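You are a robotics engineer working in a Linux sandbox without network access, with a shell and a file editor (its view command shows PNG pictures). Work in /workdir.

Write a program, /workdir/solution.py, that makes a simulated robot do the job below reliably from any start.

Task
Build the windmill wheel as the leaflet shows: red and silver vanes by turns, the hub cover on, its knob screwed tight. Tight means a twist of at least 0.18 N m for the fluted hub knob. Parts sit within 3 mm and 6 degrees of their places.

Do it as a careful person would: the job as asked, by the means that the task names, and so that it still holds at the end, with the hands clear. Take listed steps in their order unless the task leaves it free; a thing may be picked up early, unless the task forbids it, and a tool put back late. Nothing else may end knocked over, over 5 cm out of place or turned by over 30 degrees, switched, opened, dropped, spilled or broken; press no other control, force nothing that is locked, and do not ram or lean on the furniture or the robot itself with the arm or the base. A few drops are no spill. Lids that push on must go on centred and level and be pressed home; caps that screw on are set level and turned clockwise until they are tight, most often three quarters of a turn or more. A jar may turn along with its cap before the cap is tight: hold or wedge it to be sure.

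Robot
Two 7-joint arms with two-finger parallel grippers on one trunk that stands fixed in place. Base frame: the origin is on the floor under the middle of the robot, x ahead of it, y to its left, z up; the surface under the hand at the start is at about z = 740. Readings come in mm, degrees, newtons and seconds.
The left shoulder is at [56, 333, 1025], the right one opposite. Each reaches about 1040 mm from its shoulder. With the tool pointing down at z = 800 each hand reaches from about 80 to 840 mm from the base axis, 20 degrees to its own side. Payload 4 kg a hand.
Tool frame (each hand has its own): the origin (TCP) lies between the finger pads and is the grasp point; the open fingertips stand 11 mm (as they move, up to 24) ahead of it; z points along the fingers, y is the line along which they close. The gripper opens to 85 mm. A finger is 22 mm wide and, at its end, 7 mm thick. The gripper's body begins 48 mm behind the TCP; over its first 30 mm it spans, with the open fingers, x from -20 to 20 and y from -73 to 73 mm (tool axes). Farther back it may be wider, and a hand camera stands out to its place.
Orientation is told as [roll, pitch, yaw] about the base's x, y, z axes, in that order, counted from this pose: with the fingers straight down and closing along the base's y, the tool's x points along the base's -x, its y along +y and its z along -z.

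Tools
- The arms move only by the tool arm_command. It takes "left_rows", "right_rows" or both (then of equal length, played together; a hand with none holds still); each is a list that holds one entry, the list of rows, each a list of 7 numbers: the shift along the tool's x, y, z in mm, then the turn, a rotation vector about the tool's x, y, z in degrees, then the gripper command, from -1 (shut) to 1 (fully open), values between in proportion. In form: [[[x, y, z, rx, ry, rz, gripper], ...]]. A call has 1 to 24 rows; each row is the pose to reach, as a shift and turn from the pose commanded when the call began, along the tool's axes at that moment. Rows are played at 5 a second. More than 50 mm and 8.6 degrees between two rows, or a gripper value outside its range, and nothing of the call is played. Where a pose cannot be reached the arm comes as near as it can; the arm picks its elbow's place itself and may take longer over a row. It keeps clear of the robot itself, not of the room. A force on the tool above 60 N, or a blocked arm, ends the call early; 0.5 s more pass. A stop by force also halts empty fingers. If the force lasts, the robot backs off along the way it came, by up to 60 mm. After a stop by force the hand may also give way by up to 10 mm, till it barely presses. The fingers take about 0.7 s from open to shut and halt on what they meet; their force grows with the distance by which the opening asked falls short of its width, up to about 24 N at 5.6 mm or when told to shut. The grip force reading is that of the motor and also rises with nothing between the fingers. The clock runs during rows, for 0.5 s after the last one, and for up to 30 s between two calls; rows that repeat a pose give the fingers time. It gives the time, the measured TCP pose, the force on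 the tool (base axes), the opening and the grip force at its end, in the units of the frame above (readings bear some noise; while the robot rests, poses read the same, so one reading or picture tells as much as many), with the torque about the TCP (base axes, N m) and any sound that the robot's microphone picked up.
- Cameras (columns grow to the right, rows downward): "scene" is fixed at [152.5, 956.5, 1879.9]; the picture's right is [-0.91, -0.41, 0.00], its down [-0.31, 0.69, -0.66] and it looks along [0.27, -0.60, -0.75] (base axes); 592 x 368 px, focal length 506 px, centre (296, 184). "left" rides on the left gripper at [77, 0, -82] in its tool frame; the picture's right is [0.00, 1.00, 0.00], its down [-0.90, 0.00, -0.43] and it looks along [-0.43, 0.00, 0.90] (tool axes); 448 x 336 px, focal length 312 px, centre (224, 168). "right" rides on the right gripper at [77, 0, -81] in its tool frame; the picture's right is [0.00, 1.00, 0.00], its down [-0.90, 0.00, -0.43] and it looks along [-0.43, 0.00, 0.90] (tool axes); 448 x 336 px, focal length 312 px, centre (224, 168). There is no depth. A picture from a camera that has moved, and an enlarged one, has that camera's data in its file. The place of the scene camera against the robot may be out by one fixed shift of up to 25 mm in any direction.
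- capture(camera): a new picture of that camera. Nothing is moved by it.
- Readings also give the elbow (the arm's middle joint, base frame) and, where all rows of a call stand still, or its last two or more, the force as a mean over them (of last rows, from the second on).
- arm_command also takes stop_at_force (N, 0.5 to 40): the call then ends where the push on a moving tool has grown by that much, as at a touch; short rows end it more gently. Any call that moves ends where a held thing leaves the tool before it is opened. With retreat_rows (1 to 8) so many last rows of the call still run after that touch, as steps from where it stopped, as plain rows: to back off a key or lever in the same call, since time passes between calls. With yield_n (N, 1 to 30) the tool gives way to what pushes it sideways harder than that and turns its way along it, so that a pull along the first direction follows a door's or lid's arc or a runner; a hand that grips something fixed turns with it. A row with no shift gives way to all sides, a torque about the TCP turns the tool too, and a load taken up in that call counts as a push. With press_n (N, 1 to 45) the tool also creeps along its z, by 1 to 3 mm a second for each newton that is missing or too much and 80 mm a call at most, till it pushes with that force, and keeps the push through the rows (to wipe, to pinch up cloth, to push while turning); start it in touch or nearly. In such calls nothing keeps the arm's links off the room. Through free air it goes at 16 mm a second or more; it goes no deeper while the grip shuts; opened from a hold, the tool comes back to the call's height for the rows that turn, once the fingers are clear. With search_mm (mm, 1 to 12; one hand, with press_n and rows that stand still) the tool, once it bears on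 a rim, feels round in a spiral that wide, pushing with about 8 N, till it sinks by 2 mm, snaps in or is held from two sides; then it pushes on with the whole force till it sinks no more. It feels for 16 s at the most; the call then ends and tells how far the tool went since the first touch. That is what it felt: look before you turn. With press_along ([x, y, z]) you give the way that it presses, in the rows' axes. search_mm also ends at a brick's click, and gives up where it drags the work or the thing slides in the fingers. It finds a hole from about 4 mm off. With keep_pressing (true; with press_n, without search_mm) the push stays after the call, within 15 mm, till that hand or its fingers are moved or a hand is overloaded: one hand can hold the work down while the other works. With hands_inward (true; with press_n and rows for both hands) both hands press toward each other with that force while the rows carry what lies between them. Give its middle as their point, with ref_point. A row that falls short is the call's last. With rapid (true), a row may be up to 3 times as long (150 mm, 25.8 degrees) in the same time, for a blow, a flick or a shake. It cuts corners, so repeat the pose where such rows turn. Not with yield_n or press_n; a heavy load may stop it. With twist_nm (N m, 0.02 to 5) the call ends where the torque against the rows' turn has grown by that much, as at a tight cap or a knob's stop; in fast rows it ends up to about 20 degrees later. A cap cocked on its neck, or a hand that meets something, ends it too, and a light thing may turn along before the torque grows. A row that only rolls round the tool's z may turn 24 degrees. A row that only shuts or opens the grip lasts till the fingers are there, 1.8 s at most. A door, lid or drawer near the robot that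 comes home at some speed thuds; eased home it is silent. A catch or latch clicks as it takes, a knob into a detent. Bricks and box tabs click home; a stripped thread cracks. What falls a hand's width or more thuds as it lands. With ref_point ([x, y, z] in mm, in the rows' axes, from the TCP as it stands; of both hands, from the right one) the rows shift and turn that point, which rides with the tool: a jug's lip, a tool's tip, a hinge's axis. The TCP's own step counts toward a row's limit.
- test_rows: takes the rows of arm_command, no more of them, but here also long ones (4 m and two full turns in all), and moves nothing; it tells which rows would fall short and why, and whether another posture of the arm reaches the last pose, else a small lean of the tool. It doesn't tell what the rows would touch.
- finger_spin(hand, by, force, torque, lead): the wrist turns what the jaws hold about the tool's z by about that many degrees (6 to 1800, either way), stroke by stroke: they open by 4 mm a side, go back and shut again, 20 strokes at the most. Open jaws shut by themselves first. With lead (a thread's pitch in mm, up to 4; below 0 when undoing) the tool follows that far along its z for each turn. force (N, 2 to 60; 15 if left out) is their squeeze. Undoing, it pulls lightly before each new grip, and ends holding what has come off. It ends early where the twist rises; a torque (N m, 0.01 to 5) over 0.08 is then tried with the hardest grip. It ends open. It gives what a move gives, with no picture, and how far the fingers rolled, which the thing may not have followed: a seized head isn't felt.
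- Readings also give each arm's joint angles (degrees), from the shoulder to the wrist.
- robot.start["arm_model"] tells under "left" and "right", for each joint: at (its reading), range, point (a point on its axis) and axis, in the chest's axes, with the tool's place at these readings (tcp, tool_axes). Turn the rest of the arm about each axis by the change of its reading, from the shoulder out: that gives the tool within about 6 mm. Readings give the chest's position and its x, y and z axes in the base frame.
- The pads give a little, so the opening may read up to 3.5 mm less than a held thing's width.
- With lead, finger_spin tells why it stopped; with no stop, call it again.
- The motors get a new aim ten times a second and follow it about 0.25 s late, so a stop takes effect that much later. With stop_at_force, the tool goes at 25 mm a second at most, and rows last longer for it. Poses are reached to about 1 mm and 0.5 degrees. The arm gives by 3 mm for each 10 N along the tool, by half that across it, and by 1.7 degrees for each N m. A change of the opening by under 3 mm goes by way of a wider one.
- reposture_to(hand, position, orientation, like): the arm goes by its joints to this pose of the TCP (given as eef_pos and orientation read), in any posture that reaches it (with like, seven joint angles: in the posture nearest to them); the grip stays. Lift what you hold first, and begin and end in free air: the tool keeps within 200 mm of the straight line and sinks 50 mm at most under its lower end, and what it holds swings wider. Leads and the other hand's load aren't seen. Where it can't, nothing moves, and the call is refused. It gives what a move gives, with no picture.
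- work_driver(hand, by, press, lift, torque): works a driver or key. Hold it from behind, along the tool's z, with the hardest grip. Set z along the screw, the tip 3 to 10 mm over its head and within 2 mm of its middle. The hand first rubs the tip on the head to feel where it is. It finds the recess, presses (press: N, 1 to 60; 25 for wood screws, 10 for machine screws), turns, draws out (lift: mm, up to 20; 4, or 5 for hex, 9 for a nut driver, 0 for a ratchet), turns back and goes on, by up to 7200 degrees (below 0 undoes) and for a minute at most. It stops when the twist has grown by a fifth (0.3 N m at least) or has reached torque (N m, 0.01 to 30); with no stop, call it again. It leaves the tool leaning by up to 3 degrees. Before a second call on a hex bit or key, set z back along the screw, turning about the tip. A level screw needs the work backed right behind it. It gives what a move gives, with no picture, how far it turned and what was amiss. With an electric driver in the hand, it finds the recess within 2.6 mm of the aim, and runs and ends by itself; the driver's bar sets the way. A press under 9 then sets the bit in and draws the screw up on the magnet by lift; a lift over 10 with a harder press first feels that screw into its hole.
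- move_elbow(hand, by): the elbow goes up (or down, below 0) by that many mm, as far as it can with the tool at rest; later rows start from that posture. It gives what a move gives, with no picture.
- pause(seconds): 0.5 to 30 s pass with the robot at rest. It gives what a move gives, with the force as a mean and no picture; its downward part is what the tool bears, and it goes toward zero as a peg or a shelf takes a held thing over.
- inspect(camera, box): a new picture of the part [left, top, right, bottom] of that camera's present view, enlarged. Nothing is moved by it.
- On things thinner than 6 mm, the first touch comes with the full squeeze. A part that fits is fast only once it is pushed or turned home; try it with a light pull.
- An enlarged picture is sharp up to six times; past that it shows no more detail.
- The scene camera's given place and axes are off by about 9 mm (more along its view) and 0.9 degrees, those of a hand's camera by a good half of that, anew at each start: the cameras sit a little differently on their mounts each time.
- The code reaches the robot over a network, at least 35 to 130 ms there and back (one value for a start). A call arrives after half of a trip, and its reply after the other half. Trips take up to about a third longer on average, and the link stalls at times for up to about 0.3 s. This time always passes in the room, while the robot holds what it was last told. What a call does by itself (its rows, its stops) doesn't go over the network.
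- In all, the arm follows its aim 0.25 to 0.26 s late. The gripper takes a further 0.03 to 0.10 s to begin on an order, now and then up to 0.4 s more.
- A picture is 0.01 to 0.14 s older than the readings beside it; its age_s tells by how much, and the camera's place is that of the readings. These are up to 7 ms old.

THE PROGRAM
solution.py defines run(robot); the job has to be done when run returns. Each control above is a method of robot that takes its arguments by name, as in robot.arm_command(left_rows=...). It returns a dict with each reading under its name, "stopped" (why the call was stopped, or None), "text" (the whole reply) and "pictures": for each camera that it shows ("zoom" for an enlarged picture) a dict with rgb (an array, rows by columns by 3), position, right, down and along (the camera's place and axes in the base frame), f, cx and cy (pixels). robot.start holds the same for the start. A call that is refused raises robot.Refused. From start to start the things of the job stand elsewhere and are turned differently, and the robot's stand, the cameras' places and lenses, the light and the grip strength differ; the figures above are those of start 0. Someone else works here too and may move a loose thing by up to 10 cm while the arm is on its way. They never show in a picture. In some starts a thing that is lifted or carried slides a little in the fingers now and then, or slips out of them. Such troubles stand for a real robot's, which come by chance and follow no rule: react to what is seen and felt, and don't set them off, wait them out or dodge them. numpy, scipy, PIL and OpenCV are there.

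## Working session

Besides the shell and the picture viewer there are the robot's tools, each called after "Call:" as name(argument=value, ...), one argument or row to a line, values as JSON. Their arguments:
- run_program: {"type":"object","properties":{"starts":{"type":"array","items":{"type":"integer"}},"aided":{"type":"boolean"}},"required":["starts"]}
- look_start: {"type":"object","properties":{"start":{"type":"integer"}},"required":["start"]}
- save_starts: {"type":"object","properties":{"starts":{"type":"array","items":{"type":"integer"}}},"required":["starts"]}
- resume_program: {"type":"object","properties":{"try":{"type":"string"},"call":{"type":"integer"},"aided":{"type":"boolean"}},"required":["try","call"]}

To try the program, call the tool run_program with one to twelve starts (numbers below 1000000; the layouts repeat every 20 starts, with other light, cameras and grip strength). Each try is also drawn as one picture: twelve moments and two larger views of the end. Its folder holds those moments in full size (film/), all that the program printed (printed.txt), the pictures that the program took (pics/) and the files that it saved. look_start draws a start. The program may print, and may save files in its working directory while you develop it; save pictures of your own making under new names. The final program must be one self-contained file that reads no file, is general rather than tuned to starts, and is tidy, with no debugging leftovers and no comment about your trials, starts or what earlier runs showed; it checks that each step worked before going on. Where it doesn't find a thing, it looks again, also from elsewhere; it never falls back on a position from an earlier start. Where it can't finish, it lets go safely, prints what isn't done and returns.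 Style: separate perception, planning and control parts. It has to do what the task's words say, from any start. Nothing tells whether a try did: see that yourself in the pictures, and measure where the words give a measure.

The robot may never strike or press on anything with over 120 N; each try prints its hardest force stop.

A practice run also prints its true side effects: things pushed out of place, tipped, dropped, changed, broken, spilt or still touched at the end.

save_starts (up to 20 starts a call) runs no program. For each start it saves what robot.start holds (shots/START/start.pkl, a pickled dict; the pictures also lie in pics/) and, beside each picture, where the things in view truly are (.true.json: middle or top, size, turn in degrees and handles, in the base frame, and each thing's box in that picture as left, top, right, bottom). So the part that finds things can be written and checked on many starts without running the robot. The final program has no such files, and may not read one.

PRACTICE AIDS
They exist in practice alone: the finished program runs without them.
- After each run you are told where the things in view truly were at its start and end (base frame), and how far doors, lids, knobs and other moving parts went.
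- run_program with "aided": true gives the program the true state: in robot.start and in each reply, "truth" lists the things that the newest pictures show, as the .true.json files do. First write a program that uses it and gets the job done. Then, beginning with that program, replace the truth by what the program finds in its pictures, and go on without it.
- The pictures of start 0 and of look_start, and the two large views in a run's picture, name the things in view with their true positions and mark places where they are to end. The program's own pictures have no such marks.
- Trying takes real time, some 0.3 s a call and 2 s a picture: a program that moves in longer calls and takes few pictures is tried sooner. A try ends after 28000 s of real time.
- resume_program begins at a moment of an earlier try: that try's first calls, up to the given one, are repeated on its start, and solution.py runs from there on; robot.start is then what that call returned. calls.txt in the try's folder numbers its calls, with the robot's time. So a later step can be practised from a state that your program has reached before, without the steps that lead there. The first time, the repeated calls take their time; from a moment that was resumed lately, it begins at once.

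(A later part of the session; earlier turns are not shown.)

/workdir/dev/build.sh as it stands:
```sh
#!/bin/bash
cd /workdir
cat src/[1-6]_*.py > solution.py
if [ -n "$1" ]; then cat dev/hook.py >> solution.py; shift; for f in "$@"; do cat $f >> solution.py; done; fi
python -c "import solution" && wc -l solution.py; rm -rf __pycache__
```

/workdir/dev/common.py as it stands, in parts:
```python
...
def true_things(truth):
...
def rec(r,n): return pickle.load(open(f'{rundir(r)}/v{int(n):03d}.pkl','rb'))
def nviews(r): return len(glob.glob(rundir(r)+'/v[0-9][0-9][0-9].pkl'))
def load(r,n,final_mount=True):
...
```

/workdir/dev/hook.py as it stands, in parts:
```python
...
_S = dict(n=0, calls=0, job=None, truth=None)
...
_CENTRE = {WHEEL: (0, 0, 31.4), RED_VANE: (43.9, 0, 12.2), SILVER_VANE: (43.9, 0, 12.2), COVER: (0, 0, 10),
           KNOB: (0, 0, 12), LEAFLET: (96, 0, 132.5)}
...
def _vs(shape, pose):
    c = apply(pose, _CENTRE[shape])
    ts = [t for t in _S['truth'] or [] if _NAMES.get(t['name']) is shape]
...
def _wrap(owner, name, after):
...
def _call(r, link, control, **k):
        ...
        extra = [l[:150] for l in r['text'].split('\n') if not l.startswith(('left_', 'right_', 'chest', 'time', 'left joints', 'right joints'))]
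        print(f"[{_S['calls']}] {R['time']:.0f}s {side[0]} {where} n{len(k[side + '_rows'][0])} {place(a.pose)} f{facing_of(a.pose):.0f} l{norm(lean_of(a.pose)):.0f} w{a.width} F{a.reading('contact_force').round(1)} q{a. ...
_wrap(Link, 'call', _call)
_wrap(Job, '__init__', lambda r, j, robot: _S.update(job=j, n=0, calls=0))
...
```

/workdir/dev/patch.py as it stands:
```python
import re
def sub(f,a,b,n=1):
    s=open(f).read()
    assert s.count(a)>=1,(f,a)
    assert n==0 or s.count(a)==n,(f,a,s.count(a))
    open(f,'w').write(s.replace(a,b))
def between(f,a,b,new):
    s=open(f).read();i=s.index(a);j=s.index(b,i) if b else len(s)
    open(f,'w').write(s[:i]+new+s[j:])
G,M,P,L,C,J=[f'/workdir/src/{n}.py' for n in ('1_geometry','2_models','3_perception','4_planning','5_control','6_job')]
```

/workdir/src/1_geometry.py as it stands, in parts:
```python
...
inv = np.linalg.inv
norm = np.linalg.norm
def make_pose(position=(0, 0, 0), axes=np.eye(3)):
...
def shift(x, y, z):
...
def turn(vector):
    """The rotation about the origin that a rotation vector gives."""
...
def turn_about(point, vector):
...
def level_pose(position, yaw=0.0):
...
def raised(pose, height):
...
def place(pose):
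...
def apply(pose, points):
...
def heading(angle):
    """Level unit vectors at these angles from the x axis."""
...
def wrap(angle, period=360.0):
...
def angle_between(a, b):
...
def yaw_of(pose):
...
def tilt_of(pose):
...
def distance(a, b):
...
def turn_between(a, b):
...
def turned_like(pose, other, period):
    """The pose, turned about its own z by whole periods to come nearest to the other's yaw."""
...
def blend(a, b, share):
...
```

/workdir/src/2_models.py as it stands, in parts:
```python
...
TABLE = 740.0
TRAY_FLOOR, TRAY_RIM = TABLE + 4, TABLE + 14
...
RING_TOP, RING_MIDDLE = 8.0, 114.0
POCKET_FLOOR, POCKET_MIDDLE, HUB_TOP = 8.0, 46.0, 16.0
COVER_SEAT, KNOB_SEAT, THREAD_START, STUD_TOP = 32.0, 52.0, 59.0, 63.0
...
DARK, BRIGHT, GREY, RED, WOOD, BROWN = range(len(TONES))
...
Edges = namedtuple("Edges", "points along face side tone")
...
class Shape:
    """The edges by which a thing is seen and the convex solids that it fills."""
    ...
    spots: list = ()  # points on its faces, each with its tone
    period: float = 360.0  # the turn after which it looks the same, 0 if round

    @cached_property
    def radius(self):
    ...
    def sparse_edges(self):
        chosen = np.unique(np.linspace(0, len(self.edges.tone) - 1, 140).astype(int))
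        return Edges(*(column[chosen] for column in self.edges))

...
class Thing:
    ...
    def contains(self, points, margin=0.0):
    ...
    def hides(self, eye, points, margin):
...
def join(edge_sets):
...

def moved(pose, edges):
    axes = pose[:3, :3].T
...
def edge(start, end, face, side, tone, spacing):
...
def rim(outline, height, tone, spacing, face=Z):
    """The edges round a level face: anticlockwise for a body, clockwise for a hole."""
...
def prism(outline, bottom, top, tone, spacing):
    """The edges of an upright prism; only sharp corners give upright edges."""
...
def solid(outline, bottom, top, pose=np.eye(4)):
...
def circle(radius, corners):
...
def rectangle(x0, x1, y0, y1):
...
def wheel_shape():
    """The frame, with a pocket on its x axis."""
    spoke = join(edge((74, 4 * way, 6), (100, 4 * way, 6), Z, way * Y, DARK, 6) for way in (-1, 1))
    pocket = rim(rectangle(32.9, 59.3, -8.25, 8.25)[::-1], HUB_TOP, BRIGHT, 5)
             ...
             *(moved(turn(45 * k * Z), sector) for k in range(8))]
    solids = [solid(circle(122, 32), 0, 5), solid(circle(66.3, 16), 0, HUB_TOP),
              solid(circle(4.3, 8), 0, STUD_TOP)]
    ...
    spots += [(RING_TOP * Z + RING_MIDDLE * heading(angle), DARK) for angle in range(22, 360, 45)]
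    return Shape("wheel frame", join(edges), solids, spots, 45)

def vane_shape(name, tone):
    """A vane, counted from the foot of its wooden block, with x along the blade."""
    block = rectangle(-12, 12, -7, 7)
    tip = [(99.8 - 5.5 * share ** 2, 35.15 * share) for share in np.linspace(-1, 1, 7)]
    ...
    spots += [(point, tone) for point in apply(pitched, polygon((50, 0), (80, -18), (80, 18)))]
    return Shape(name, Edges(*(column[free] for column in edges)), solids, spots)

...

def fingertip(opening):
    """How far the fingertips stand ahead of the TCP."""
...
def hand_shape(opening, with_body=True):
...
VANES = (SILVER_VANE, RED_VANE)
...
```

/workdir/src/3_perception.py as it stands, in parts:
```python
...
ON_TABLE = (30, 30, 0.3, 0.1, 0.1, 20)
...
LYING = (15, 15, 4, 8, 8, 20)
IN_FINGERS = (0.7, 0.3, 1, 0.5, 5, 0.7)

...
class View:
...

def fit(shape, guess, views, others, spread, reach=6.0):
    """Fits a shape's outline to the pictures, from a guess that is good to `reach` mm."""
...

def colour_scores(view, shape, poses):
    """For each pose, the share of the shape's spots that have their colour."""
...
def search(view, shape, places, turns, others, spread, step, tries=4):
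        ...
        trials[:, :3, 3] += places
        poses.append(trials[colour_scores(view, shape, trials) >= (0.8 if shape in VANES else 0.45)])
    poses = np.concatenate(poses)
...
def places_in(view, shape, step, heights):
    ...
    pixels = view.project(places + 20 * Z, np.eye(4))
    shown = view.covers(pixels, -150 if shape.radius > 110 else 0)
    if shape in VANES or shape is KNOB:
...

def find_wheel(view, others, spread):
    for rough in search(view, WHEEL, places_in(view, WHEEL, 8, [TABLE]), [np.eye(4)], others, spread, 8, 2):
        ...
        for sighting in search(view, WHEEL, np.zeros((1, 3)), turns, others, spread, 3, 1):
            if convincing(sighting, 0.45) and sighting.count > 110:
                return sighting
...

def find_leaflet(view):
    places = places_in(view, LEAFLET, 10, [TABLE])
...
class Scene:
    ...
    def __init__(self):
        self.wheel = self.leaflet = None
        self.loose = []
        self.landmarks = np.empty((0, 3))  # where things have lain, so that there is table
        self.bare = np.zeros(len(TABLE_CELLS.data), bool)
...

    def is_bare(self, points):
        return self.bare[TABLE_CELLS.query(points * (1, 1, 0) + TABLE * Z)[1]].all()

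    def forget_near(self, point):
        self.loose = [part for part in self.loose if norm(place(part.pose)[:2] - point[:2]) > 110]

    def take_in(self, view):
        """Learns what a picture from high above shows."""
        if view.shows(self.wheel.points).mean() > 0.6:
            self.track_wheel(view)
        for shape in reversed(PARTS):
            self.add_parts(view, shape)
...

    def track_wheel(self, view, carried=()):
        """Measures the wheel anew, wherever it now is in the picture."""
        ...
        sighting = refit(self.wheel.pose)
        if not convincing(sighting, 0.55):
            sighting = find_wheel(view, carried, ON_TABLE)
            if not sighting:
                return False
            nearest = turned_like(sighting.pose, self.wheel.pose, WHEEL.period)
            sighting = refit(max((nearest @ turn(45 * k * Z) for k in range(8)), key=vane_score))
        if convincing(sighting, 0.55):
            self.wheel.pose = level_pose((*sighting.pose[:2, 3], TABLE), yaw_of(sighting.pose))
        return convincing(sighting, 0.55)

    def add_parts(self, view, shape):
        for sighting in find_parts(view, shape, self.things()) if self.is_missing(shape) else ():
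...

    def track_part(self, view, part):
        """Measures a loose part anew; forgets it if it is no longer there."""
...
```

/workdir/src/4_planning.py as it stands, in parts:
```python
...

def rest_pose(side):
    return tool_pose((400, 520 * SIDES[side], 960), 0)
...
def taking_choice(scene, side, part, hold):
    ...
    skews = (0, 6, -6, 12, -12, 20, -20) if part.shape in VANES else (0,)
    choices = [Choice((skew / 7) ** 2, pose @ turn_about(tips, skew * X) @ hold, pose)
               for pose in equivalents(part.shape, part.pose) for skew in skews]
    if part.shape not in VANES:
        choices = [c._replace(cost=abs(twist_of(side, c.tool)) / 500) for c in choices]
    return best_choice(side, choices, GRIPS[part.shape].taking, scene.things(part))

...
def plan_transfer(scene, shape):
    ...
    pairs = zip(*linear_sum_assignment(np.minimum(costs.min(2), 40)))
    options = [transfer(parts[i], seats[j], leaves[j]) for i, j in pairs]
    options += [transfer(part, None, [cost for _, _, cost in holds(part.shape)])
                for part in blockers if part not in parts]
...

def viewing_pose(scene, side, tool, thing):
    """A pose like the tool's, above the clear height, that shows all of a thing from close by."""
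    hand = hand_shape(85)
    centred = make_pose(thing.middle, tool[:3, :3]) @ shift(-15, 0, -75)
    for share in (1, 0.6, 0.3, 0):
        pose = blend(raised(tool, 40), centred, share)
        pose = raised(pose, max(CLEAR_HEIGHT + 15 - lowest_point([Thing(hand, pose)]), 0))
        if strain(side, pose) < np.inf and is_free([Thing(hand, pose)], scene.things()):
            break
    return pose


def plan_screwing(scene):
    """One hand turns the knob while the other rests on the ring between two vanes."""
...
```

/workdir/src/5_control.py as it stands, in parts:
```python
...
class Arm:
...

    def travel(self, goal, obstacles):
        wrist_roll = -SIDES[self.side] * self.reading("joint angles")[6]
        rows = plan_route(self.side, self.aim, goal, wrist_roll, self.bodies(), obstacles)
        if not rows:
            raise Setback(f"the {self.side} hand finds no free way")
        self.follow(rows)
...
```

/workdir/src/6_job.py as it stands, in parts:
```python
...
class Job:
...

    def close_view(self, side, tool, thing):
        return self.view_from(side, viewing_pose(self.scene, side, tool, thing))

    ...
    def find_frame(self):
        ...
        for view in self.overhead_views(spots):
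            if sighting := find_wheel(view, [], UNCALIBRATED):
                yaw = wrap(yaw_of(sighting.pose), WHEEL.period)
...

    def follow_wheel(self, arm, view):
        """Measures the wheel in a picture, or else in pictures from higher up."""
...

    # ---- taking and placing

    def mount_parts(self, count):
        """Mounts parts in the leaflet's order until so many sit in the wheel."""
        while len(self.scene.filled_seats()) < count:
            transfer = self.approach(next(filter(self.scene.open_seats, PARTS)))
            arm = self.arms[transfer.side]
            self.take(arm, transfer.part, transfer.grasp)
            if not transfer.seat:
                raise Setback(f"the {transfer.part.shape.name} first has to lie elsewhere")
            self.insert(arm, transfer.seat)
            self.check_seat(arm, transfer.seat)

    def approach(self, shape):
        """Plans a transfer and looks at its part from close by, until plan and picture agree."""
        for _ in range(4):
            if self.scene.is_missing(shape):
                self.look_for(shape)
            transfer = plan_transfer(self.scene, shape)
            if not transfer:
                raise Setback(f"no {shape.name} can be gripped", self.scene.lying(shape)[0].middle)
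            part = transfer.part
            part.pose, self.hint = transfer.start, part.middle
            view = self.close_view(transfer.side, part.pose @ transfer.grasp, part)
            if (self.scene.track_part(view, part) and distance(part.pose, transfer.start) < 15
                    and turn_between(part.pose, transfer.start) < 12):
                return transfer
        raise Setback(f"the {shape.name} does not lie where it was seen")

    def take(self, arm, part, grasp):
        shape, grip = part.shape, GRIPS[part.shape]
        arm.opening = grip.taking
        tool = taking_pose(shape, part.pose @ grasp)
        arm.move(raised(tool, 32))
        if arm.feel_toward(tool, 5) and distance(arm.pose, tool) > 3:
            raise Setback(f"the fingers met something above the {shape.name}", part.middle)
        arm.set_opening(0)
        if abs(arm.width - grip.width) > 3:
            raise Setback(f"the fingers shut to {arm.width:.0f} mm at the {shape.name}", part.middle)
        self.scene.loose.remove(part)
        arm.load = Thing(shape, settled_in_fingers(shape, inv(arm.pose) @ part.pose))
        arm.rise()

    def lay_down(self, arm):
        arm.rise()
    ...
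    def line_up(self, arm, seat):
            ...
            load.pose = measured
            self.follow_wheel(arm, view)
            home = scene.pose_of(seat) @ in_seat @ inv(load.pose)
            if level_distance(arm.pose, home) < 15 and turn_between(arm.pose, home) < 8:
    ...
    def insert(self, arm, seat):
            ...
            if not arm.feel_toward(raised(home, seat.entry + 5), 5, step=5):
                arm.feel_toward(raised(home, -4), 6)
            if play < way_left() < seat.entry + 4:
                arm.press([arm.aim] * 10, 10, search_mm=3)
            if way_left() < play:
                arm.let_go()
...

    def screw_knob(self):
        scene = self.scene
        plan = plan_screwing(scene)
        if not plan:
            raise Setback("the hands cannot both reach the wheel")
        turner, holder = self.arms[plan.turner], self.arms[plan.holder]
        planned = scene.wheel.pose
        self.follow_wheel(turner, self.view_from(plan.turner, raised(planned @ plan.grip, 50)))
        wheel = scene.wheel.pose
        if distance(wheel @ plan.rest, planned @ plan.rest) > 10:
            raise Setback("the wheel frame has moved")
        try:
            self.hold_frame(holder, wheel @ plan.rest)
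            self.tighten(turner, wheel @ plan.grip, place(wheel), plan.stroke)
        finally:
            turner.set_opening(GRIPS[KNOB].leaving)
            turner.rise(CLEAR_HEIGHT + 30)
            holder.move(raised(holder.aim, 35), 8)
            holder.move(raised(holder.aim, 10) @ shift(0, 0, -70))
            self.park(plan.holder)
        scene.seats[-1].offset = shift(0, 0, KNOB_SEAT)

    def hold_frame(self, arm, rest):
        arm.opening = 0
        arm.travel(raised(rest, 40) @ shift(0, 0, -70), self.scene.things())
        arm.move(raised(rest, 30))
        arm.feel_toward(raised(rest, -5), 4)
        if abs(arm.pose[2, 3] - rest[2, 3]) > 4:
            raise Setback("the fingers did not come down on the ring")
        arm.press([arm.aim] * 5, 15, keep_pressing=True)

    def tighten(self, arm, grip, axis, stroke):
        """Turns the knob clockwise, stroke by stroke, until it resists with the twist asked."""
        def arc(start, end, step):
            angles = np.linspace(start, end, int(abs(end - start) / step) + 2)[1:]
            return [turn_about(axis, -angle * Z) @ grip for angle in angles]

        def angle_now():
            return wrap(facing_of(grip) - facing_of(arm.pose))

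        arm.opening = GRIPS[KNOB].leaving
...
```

View /workdir/v/a.png

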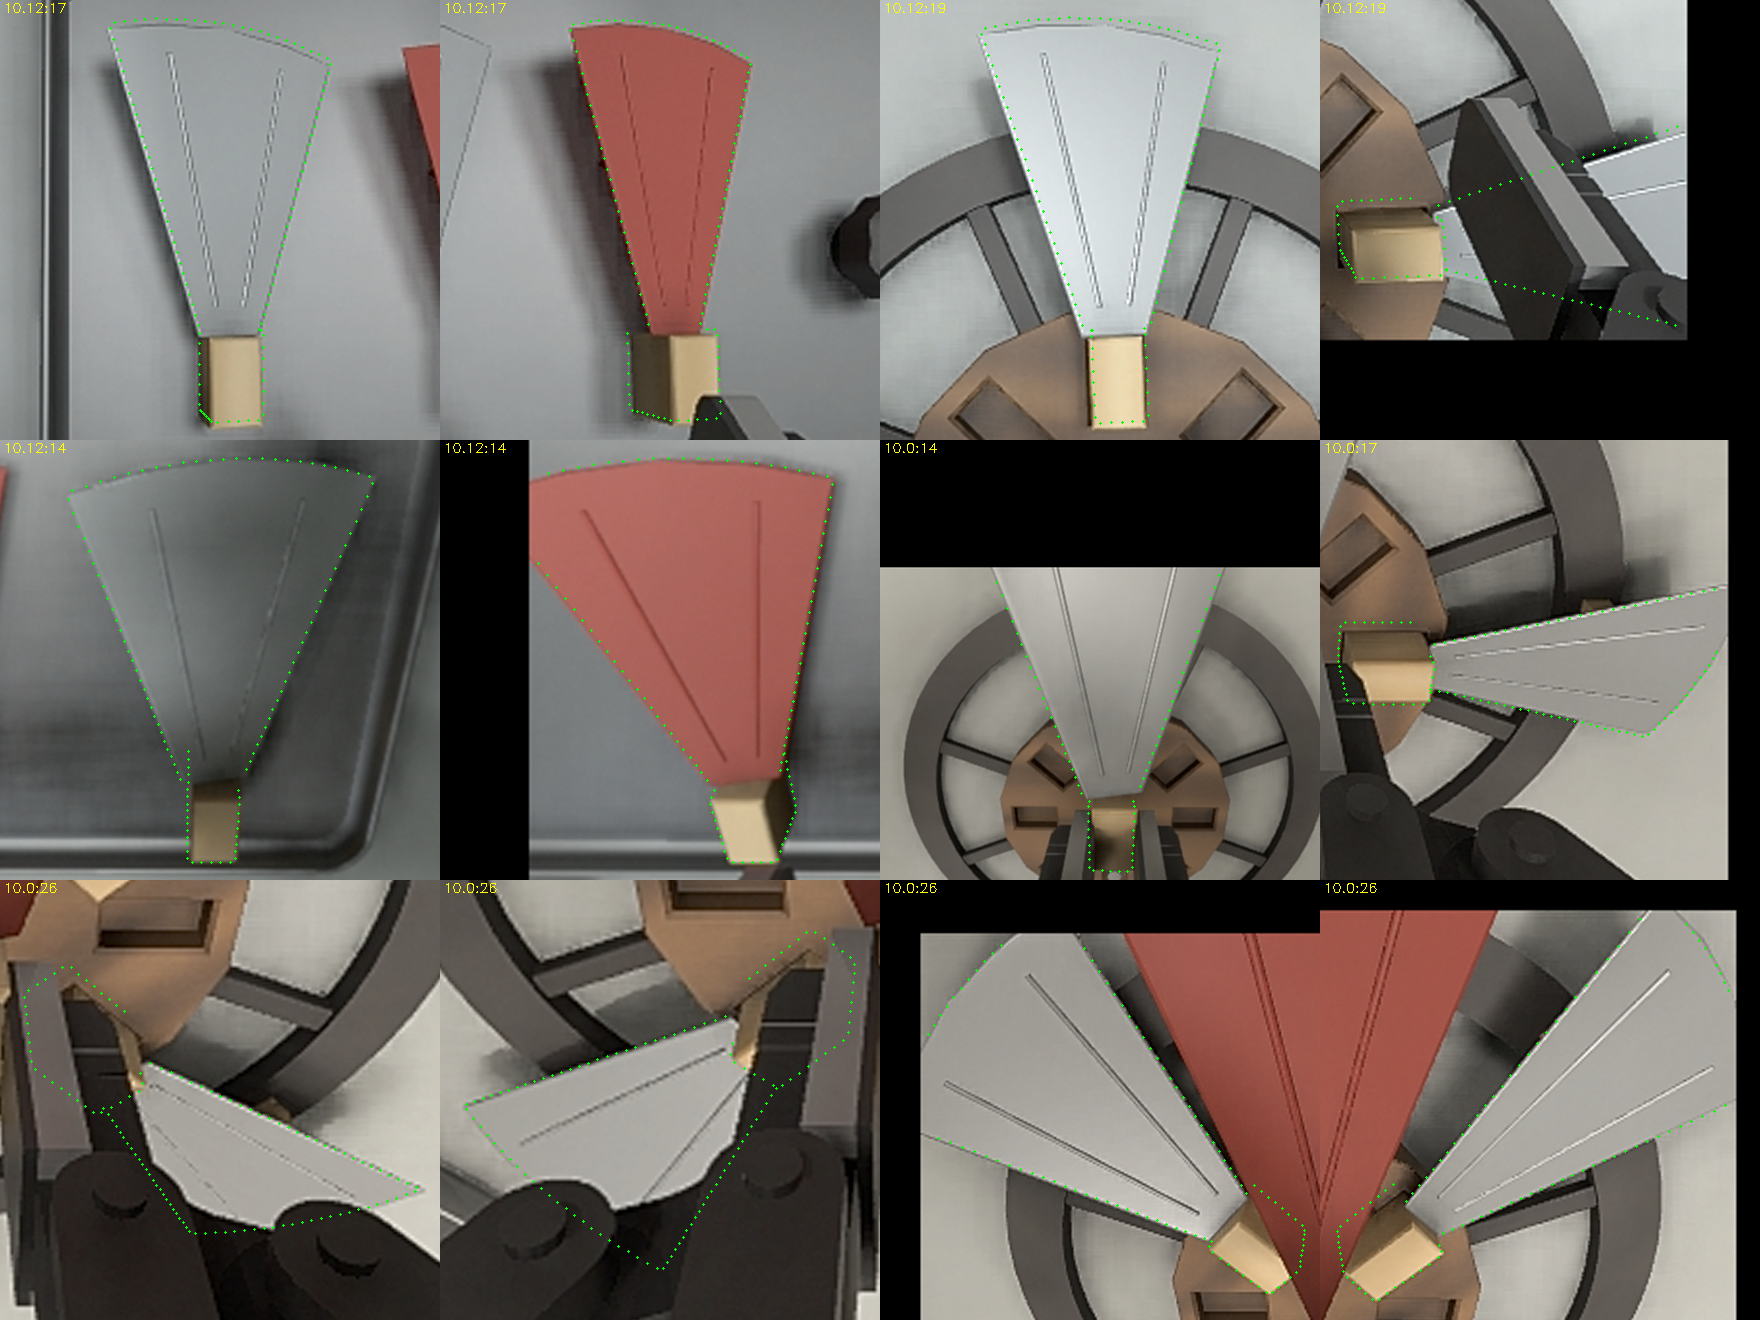

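```bash
cd /workdir
cat > /tmp/e.py <<'EOF'
exec(open('/workdir/dev/patch.py').read())
between(M,"    spoke = join(","    solids = [solid(circle(122",'''    spoke = join(edge((74, 4 * way, 6), (100, 4 * way, 6), Z, way * Y, DARK, 3) for way in (-1, 1))
    pocket = rim(rectangle(32.9, 59.3, -8.25, 8.25)[::-1], HUB_TOP, BRIGHT, 4)
    sector = join([pocket, moved(turn(22.5 * Z), spoke)])
    edges = [prism(circle(123.05, 96), 0, RING_TOP, DARK, 4),
             rim(circle(105.1, 64)[::-1], RING_TOP, DARK, 5),
             rim(circle(66.3, 16), HUB_TOP, BROWN, 3),
             *(moved(turn(45 * k * Z), sector) for k in range(8))]
''')
sub(M,"block = rectangle(-12, 12, -7, 7)","block = rectangle(-11.7, 12, -6.9, 6.9)")
sub(P,"sighting.count > 110","sighting.count > 180")
sub(P,"IN_FINGERS = (0.7, 0.3, 1, 0.5, 5, 0.7)","SEATED = (3, 3, 0.4, 0.4, 0.4, 3)\nIN_FINGERS = (0.4, 0.7, 4, 0.7, 8, 0.7)  # in the tool's axes")
between(P,"def fit(shape","def colour_scores",'''def fit(shape, guess, views, others, spread, reach=6.0, offset=np.eye(4)):
    """Fits a shape's outline to the pictures, from a guess that is good to `reach` mm.

    With an offset, the guess is the pose of what carries the shape.
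    """
    change = np.zeros(6)
    scales = [view.scale_at(place(guess @ offset)) for view in views]

    def matches_within(mm):
        thing = Thing(shape, nudged(guess, change) @ offset)
        return [match_edges(view, thing, others, max(mm * scale, 2.0))
                for view, scale in zip(views, scales)]

    def errors(trial, found, tolerance):
        pose = nudged(guess, trial) @ offset
        return np.concatenate([trial / spread,
                               *(edge_errors(m, m.view.pose, pose, tolerance) for m in found)])

    for mm in reach * np.array([1, 0.7, 0.4, 0.2, 0]):
        change = least_squares(errors, change, method="lm", ftol=1e-4, max_nfev=120,
                               args=(matches_within(mm), 0.6 + mm * max(scales) / 4)).x
    worst = min(matches_within(0), key=support_of)
    return Sighting(shape, nudged(guess, change) @ offset, support_of(worst), len(worst.points))


def best_fit(shape, guess, views, others, spread, offset=np.eye(4)):
    """The best of a narrow fit and wider ones."""
    return max((fit(shape, guess, views, others, spread, reach, offset) for reach in (2, 5, 10)),
               key=lambda sighting: sighting.support)


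''')
sub(P,"        self.loose = []\n","        self.wheel_lost = False\n        self.loose = []\n")
between(P,"    def is_bare(","    def forget_near",'''    def is_bare(self, points):
        if self.wheel_lost and norm(points - place(self.wheel.pose), axis=1).min() < 230:
            return False
        return self.bare[TABLE_CELLS.query(points * (1, 1, 0) + TABLE * Z)[1]].all()

    def lift_off(self, part):
        self.loose.remove(part)
        if tilt_of(part.pose) < 4 and part.pose[2, 3] < TRAY_FLOOR + 3:
            self.bare |= part.contains(TABLE_CELLS.data + 12 * Z, 15)

''')
sub(P,'''            if not sighting:
                return False
            nearest = turned_like(sighting.pose, self.wheel.pose, WHEEL.period)
            sighting = refit(max((nearest @ turn(45 * k * Z) for k in range(8)), key=vane_score))
        if convincing(sighting, 0.55):
            self.wheel.pose = level_pose((*sighting.pose[:2, 3], TABLE), yaw_of(sighting.pose))
        return convincing(sighting, 0.55)
''','''            nearest = turned_like(found.pose, self.wheel.pose, WHEEL.period)
            sighting = refit(max((nearest @ turn(45 * k * Z) for k in range(8)), key=vane_score))
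        self.wheel_lost = not convincing(sighting, 0.55)
        if not self.wheel_lost:
            self.wheel.pose = level_pose((*sighting.pose[:2, 3], TABLE), yaw_of(sighting.pose))
        return not self.wheel_lost
''')
sub(P,'''        if not convincing(sighting, 0.55):
            sighting = find_wheel(view, carried, ON_TABLE)
''','''        if not convincing(sighting, 0.55) and (found := find_wheel(view, carried, ON_TABLE)):
''')
between(P,"    def track_part(",None,'''    def track_part(self, views, part):
        """Measures a loose part anew; forgets it if it is no longer there."""
        sighting = best_fit(part.shape, part.pose, views, self.things(part), LYING)
        if convincing(sighting, 0.6):
            part.pose = sighting.pose
        else:
            self.loose.remove(part)
            self.add_parts(views[-1], part.shape)
        return part in self.loose

    def check_seat(self, view, seat):
        """Measures a mounted part; one that is not in its seat counts as loose again."""
        target = Thing(seat.shape, self.pose_of(seat))
        level, free = (best_fit(seat.shape, target.pose, [view], self.things(seat), spread)
                       for spread in (SEATED, LYING))
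        seat.filled = (level.support > max(free.support - 0.2, 0.45)
                       and norm(Thing(seat.shape, level.pose).middle - target.middle) < 2.5)
        if not seat.filled and convincing(free):
            self.loose.append(Thing(seat.shape, free.pose))
        return seat.filled


def measure_load(view, tool, load):
    """Where a held part sits in the tool frame, or None if the picture does not tell."""
    best = best_fit(load.shape, tool, [view], [], IN_FINGERS, load.pose)
    return inv(tool) @ best.pose if best.support > 0.45 and best.count > 10 else None
''')

# planning
sub(L,'''    choices = [Choice((skew / 7) ** 2, pose @ turn_about(tips, skew * X) @ hold, pose)
               for pose in equivalents(part.shape, part.pose) for skew in skews]
    if part.shape not in VANES:
        choices = [c._replace(cost=abs(twist_of(side, c.tool)) / 500) for c in choices]
''','''    choices = [Choice((skew / 7) ** 2 + lift, raised(pose @ turn_about(tips, skew * X) @ hold, lift), pose)
               for pose in equivalents(part.shape, part.pose) for skew in skews for lift in (0, 4)]
    if part.shape not in VANES:
        choices = [c._replace(cost=c.cost + abs(twist_of(side, c.tool)) / 500) for c in choices]
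''')
sub(L,'''    options = [transfer(parts[i], seats[j], leaves[j]) for i, j in pairs]
''','''    options = [transfer(parts[i], seats[j], leaves[j]) for i, j in pairs if parts[i] in blockers
               or is_free([Thing(shape, scene.pose_of(seats[j]))], blockers)]
''')
sub(L,"def viewing_pose(scene, side, tool, thing):","def viewing_pose(scene, side, tool, thing, aside):")
between(L,"    centred = make_pose(thing.middle","def plan_screwing",'''    centred = make_pose(thing.middle, tool[:3, :3]) @ shift(-15, 0, -75)
    for share, way in itertools.product((1, 0.6, 0.3, 0), (1, -1, 0)):
        pose = blend(raised(tool, 40), centred, share) @ shift(0, way * aside, 0)
        pose = raised(pose, max(CLEAR_HEIGHT + 15 - lowest_point([Thing(hand, pose)]), 0))
        if strain(side, pose) < np.inf and is_free([Thing(hand, pose)], scene.things()):
            break
    return pose


''')
sub(L,'''def rest_pose(side):''','''def swivel_of(side, tool, elbow):
    """How far the elbow has swung away from its highest place."""
    wrist = apply(tool, -WRIST_TO_TCP * Z) - SHOULDERS[side]
    return angle_between(np.cross(wrist, elbow - SHOULDERS[side]), np.cross(wrist, Z))


def rest_pose(side):''')

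# control
sub(C,'''    def travel(self, goal, obstacles):
''','''    def travel(self, goal, obstacles):
        if swivel_of(self.side, self.pose, self.reading("elbow")) > 45:
            self.link.call("move_elbow", hand=self.side, by=200)
            self.aim = self.pose
''')

# job
sub(J,'''    def close_view(self, side, tool, thing):
        return self.view_from(side, viewing_pose(self.scene, side, tool, thing))''','''    def close_view(self, side, tool, thing, aside=0):
        return self.view_from(side, viewing_pose(self.scene, side, tool, thing, aside))''')
between(J,"    def follow_wheel(","    # ---- taking",'''    def follow_wheel(self, view, in_front=()):
        if not self.scene.track_wheel(view, in_front):
            raise Setback("the wheel frame is not seen where it was")

    def regain_wheel(self):
        views = self.overhead_views(self.around_wheel([-20], [0, 120, -120]))
        if self.scene.wheel_lost and not any(map(self.scene.track_wheel, views)):
            raise Setback("the wheel frame is not to be found")

''')
between(J,"    def mount_parts(","    def lay_down",'''    def mount_parts(self, count):
        """Mounts parts in the leaflet's order until so many sit in the wheel."""
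        while len(self.scene.filled_seats()) < count:
            transfer = self.choose_transfer(next(filter(self.scene.open_seats, PARTS)))
            arm = self.arms[transfer.side]
            self.reach_for(arm, transfer)
            self.take(arm, transfer.part, transfer.grasp)
            if not transfer.seat:
                raise Setback(f"the {transfer.part.shape.name} first has to lie elsewhere")
            self.insert(arm, transfer.seat)
            self.check_seat(arm, transfer.seat)

    def choose_transfer(self, shape):
        if self.scene.is_missing(shape):
            self.look_for(shape)
        self.regain_wheel()
        if transfer := plan_transfer(self.scene, shape):
            return transfer
        raise Setback(f"no {shape.name} can be gripped", self.scene.lying(shape)[0].middle)

    def reach_for(self, arm, transfer):
        """Brings the open fingers just above the part, measuring it from two places on the way."""
        part, views = transfer.part, []
        part.pose, self.hint = transfer.start, part.middle

        def measure(view):
            views.append(view)
            if (not self.scene.track_part(views, part) or distance(part.pose, transfer.start) > 15
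                    or turn_between(part.pose, transfer.start) > 12):
                raise Setback(f"the {part.shape.name} does not lie as it was seen before")

        measure(self.close_view(arm.side, part.pose @ transfer.grasp, part, aside=35))
        arm.opening = GRIPS[part.shape].taking + 16
        arm.move(raised(part.pose @ transfer.grasp, 32))
        measure(arm.look())

    def take(self, arm, part, grasp):
        shape, grip = part.shape, GRIPS[part.shape]
        arm.opening = grip.taking
        tool = taking_pose(shape, part.pose @ grasp)
        arm.move(raised(tool, 24))
        if arm.feel_toward(tool, 5) and distance(arm.pose, tool) > 3:
            raise Setback(f"the fingers met something above the {shape.name}", part.middle)
        arm.set_opening(0)
        if abs(arm.width - grip.width) > 3:
            raise Setback(f"the fingers shut to {arm.width:.0f} mm at the {shape.name}", part.middle)
        self.scene.lift_off(part)
        arm.load = Thing(shape, settled_in_fingers(shape, inv(arm.pose) @ part.pose))
        arm.rise()

''')
sub(J,'''            self.follow_wheel(arm, view)
            home =''','''            self.follow_wheel(view, arm.carried())
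            home =''')
sub(J,"arm.feel_toward(raised(home, -4), 6)","arm.feel_toward(raised(home, -7), 5, step=3)")
sub(J,"if way_left() < play:","if -5 < way_left() < play:")
sub(J,'''        self.follow_wheel(arm, view)
        if not self.scene.check_seat''','''        self.follow_wheel(view)
        if not self.scene.check_seat''')
between(J,"    def screw_knob(","    def tighten",'''    def screw_knob(self):
        scene = self.scene
        self.regain_wheel()
        plan = plan_screwing(scene)
        if not plan:
            raise Setback("the hands cannot both reach the wheel")
        turner, holder = self.arms[plan.turner], self.arms[plan.holder]
        rest = scene.wheel.pose @ plan.rest

        def wheel_now():
            self.follow_wheel(turner.look(), [Thing(hand_shape(0), holder.pose)])
            if distance(scene.wheel.pose @ plan.rest, rest) > 8:
                raise Setback("the wheel frame has moved")
            return scene.wheel.pose

        turner.opening, holder.opening = 60, 0
        self.send(plan.turner, raised(scene.wheel.pose @ plan.grip, 50))
        wheel_now()
        holder.travel(raised(rest, 45) @ shift(0, 0, -70), scene.things())
        try:
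            holder.move(raised(rest, 35))
            self.hold_frame(holder, wheel_now() @ plan.rest)
            wheel = wheel_now()
            self.tighten(turner, wheel @ plan.grip, place(wheel), plan.stroke)
        finally:
            turner.set_opening(GRIPS[KNOB].leaving)
            turner.rise(CLEAR_HEIGHT + 30)
            holder.rise(TABLE + 45)
            holder.move(holder.aim @ shift(0, 0, -70))
            self.park(plan.holder)
        scene.seats[-1].offset = shift(0, 0, KNOB_SEAT)

    def hold_frame(self, arm, rest):
        arm.move(raised(rest, 25))
        arm.feel_toward(raised(rest, -7), 4)
        if abs(arm.pose[2, 3] - rest[2, 3]) > 4:
            raise Setback("the fingers did not come down on the ring")
        arm.press([arm.aim] * 5, 15, keep_pressing=True)

''')
H='/workdir/dev/hook.py'
sub(H,"q{a.reading('joint angles')","sw{swivel_of(side, a.pose, a.reading('elbow')):.0f} q{a.reading('joint angles')")
sub(H,"_wrap(Link, 'call', _call)","    elif control != 'pause': print(f\"[{_S['calls']}]\", control, k, r['stopped'], [l[:150] for l in r['text'].split('\\n') if not l.startswith(('left_', 'right_', 'chest', 'time', 'left joints', 'right joints'))])\n_wrap(Link, 'call', _call)\n_wrap(Job, 'line_up', lambda r, *a: print('      HOME', place(r)))")
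EOF
python /tmp/e.py && dev/build.sh dev; cat > /tmp/m.py <<'EOF'
exec(open('/workdir/dev/common.py').read())
# can a moved wheel be found again, in each kind of view?
rng=np.random.default_rng(0)
for r in ('10.0','10.2'):
  for n in list(range(12,42))+[58,59,137,138]:
    if n>=nviews(r): continue
    d=rec(r,n);v,sc=load(r,n)
    T=[t for t in true_things(v.truth) if t.shape is WHEEL]
    if not T or not v.covers(v.project(np.zeros((1,3)),T[0].pose)).all(): continue
    a=sc.track_wheel(v,v.carried);true=sc.wheel.pose
    sc.wheel.pose=shift(*70*heading(rng.uniform(0,360)))@true@turn(rng.uniform(-40,40)*Z);t0=time.time()
    ok=sc.track_wheel(v,v.carried)
    print(r,n,d['where'][-28:],len(sc.filled_seats()),a,ok,round(distance(sc.wheel.pose,true),1),round(wrap(yaw_of(sc.wheel.pose)-yaw_of(true))),round(time.time()-t0,1))
EOF
python /tmp/m.py
```

```text
1670 solution.py
10.0 14 line_up<insert<mount_parts 0 True True 0.0 0 0.6
10.0 15 w_from<close_view<check_seat 1 True True 0.0 0 0.6
10.0 17 line_up<insert<mount_parts 1 True True 0.0 0 0.5
10.0 18 w_from<close_view<check_seat 2 True True 0.0 0 0.5
10.0 20 line_up<insert<mount_parts 2 True True 0.0 0 0.4
10.0 21 w_from<close_view<check_seat 3 True True 0.0 0 0.6
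10.0 23 line_up<insert<mount_parts 3 True True 0.0 0 0.6
10.0 24 w_from<close_view<check_seat 4 True True 0.0 0 0.6
10.0 26 line_up<insert<mount_parts 4 True True 0.1 0 0.5
10.0 27 w_from<close_view<check_seat 5 True True 0.0 0 0.6
10.0 29 line_up<insert<mount_parts 5 True True 0.0 0 0.5
10.0 30 w_from<close_view<check_seat 6 True True 0.0 0 0.6
10.0 32 line_up<insert<mount_parts 6 True True 0.0 0 0.6
10.0 33 w_from<close_view<check_seat 7 True True 0.0 -90 0.6
10.0 35 line_up<insert<mount_parts 7 True False 70.0 12 0.5
10.0 36 w_from<close_view<check_seat 8 True False 70.0 -9 0.5
10.0 38 line_up<insert<mount_parts 8 False False 70.0 18 0.1
10.0 58 from<overhead_views<look_for 8 True True 0.2 90 0.5
10.0 59 from<overhead_views<look_for 8 True False 70.0 31 0.5
10.0 137 from<overhead_views<look_for 8 True False 70.0 -11 0.5
10.0 138 from<overhead_views<look_for 8 True True 0.2 0 0.6
10.2 15 from<overhead_views<look_for 0 True True 0.1 0 0.5
10.2 16 from<overhead_views<look_for 0 True True 0.2 45 0.5
10.2 17 from<overhead_views<look_for 0 True True 0.0 0 0.4
10.2 18 from<overhead_views<look_for 0 True True 0.0 45 0.4
10.2 19 from<overhead_views<look_for 0 True True 0.1 0 0.4
10.2 20 from<overhead_views<look_for 0 True True 0.1 -45 0.4
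10.2 26 line_up<insert<mount_parts 0 True True 0.0 -45 0.6
10.2 27 w_from<close_view<check_seat 1 True True 0.0 0 0.5
10.2 33 line_up<insert<mount_parts 1 True True 0.0 0 0.5
10.2 34 w_from<close_view<check_seat 2 True True 0.0 0 0.5
10.2 36 line_up<insert<mount_parts 2 True True 0.0 0 0.5
10.2 37 w_from<close_view<check_seat 3 True True 0.0 90 0.5
10.2 41 line_up<insert<mount_parts 3 True True 0.0 0 0.6
10.2 58 line_up<insert<mount_parts 8 True False 70.0 -32 0.1
10.2 59 <overhead_views<follow_wheel 8 True True 0.2 90 0.5
```

```bash
cd /workdir && cat > /tmp/e.py <<'EOF'
exec(open('/workdir/dev/patch.py').read())
sub(M,'''    period: float = 360.0  # the turn after which it looks the same, 0 if round
''','''    period: float = 360.0  # the turn after which it looks the same, 0 if round
    spot_share: float = 0.45  # the share of the spots that must show in their tone
''')
sub(M,"for column in edges)), solids, spots)","for column in edges)), solids, spots, spot_share=0.8)")
sub(M,"join(edges), solids, spots, 45)","join(edges), solids, spots, 45, 0.6)")
sub(M,'''def fingertip(opening):''','''def assembly_shape(things):
    """Several things as one shape, with what can be seen of them from above."""
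    def uncovered(points, owner):
        return ~np.any([thing.hides(5000 * Z, points, 1) for thing in things if thing is not owner], 0)

    edges = [select(moved(thing.pose, thing.shape.edges), uncovered(thing.points, thing))
             for thing in things]
    spots = [(apply(thing.pose, point), tone) for thing in things for point, tone in thing.shape.spots[::3]
             if uncovered(apply(thing.pose, [point]), thing)[0]]
    solids = [faces @ inv(thing.pose) for thing in things for faces in thing.shape.solids]
    return Shape("wheel", join(edges), solids, spots, spot_share=0.75)


def fingertip(opening):''')
sub(M,'''def moved(pose, edges):''','''def select(edges, chosen):
    return Edges(*(column[chosen] for column in edges))


def moved(pose, edges):''')
sub(M,"Edges(*(column[free] for column in edges))","select(edges, free)")
sub(M,"Edges(*(column[chosen] for column in self.edges))","select(self.edges, chosen)")
sub(P,"(0.8 if shape in VANES else 0.45)","shape.spot_share")
between(P,"def find_wheel","def find_leaflet",'''def find_wheel(view, shape, spread):
    turns = [turn(yaw * Z) for yaw in np.arange(0, shape.period, 4.5)]
    sightings = search(view, shape, places_in(view, shape, 8, [TABLE]), turns, [], spread, 8, 2)
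    return next((s for s in sightings if convincing(s, 0.5) and s.count > 180), None)


''')
sub(P,"-150 if shape.radius > 110 else 0","-150 if shape is LEAFLET else 0")
between(P,"    def track_wheel(","    def add_parts",'''    def track_wheel(self, view, in_front=(), guess=None):
        """Measures the wheel anew, provided that it has moved only a little."""
        guess = self.wheel.pose if guess is None else guess
        for reach in (3, 10):
            others = [*self.mounted(guess), *self.loose, *in_front]
            sighting = fit(WHEEL, guess, [view], others, ON_TABLE, reach)
            self.wheel_lost = not convincing(sighting, 0.55)
            if not self.wheel_lost:
                self.wheel.pose = level_pose((*sighting.pose[:2, 3], TABLE), yaw_of(sighting.pose))
                break
        return not self.wheel_lost

    def locate_wheel(self, view):
        """Measures the wheel anew, wherever it is in a picture from high above."""
        parts = self.mounted(np.eye(4))
        shape = assembly_shape([Thing(WHEEL, np.eye(4)), *parts]) if parts else WHEEL
        if not self.track_wheel(view) and (found := find_wheel(view, shape, ON_TABLE)):
            self.track_wheel(view, guess=turned_like(found.pose, self.wheel.pose, shape.period))
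        return not self.wheel_lost

''')
sub(P,"""> 0.6:
            self.track_wheel(view)""","""> 0.8:
            self.locate_wheel(view)""")
sub(J,"find_wheel(view, [], UNCALIBRATED)","find_wheel(view, WHEEL, UNCALIBRATED)",2)
sub(J,"any(map(self.scene.track_wheel, views))","any(map(self.scene.locate_wheel, views))")
sub('/workdir/dev/hook.py',"    c = apply(pose, _CENTRE[shape])","    shape = shape if shape in _CENTRE else WHEEL\n    c = apply(pose, _CENTRE[shape])")
EOF
python /tmp/e.py && dev/build.sh dev; cat > /tmp/m.py <<'EOF'
exec(open('/workdir/dev/common.py').read())
rng=np.random.default_rng(0)
for r in ('10.0','10.2','10.12'):
  o=[]
  for n in range(9):
    v,sc=load(r,n,n not in (0,1,5));s=find_wheel(v,WHEEL,UNCALIBRATED);o.append(s and (round(s.support,2),s.count))
  print(o)
  for n in list(range(12,42))+[58,59,137,138]:
    if n>=nviews(r): continue
    d=rec(r,n);v,sc=load(r,n)
    T=[t for t in true_things(v.truth) if t.shape is WHEEL]
    if not T or 'line_up' in d['where'] or not v.covers(v.project(np.zeros((1,3)),T[0].pose)).all(): continue
    a=sc.track_wheel(v,v.carried);true=sc.wheel.pose
    sc.wheel.pose=shift(*70*heading(rng.uniform(0,360)))@true@turn(rng.uniform(-40,40)*Z);t0=time.time()
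    ok=sc.locate_wheel(v)
    print(r,n,d['where'][-28:],len(sc.filled_seats()),a,ok,round(distance(sc.wheel.pose,true),1),round(wrap(yaw_of(sc.wheel.pose)-yaw_of(true))),round(time.time()-t0,1))
EOF
python /tmp/m.py
```

```text
1686 solution.py
[(np.float64(0.87), 482), (np.float64(0.87), 512), (np.float64(0.88), 440), (np.float64(0.86), 402), (np.float64(0.89), 469), (np.float64(0.89), 512), (np.float64(0.9), 433), (np.float64(0.9), 427), (np.float64(0.9), 461)]
10.0 15 w_from<close_view<check_seat 1 True True 0.0 0 0.6
10.0 18 w_from<close_view<check_seat 2 True True 0.0 0 0.6
10.0 21 w_from<close_view<check_seat 3 True True 0.0 0 0.8
10.0 24 w_from<close_view<check_seat 4 True True 0.0 -180 0.6
10.0 27 w_from<close_view<check_seat 5 True True 0.0 0 0.9
10.0 30 w_from<close_view<check_seat 6 True True 0.1 0 0.7
10.0 33 w_from<close_view<check_seat 7 True True 0.0 -180 0.7
10.0 36 w_from<close_view<check_seat 8 True True 0.0 0 0.9
10.0 58 from<overhead_views<look_for 8 True True 0.2 90 0.8
10.0 59 from<overhead_views<look_for 8 True True 0.3 90 0.9
10.0 137 from<overhead_views<look_for 8 True True 0.1 90 0.9
10.0 138 from<overhead_views<look_for 8 True True 0.2 90 0.8
[(np.float64(0.88), 478), (np.float64(0.88), 512), (np.float64(0.9), 429), (np.float64(0.88), 410), (np.float64(0.9), 449), (np.float64(0.83), 476), (np.float64(0.85), 428), (np.float64(0.84), 427), (np.float64(0.85), 463)]
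10.2 15 from<overhead_views<look_for 0 True True 0.1 0 0.4
10.2 16 from<overhead_views<look_for 0 True False 70.0 38 0.3
10.2 17 from<overhead_views<look_for 0 True True 0.0 0 0.4
10.2 18 from<overhead_views<look_for 0 True True 0.0 0 0.4
10.2 19 from<overhead_views<look_for 0 True True 0.0 0 0.3
10.2 20 from<overhead_views<look_for 0 True False 70.0 -15 0.1
10.2 27 w_from<close_view<check_seat 1 True True 0.0 0 0.7
10.2 34 w_from<close_view<check_seat 2 True True 0.0 0 0.6
10.2 37 w_from<close_view<check_seat 3 True True 0.0 0 0.7
10.2 59 <overhead_views<follow_wheel 8 True True 0.1 180 0.9
[(np.float64(0.88), 472), (np.float64(0.84), 335), (np.float64(0.9), 512), (np.float64(0.88), 445), (np.float64(0.89), 415), (np.float64(0.89), 474), (np.float64(0.86), 494), (np.float64(0.86), 424), (np.float64(0.86), 439)]
10.12 12 w_from<overhead_views<survey 0 True True 0.0 45 0.3
10.12 16 w_from<close_view<check_seat 1 True True 0.0 0 0.7
10.12 19 w_from<close_view<check_seat 2 True True 0.0 0 0.7
```

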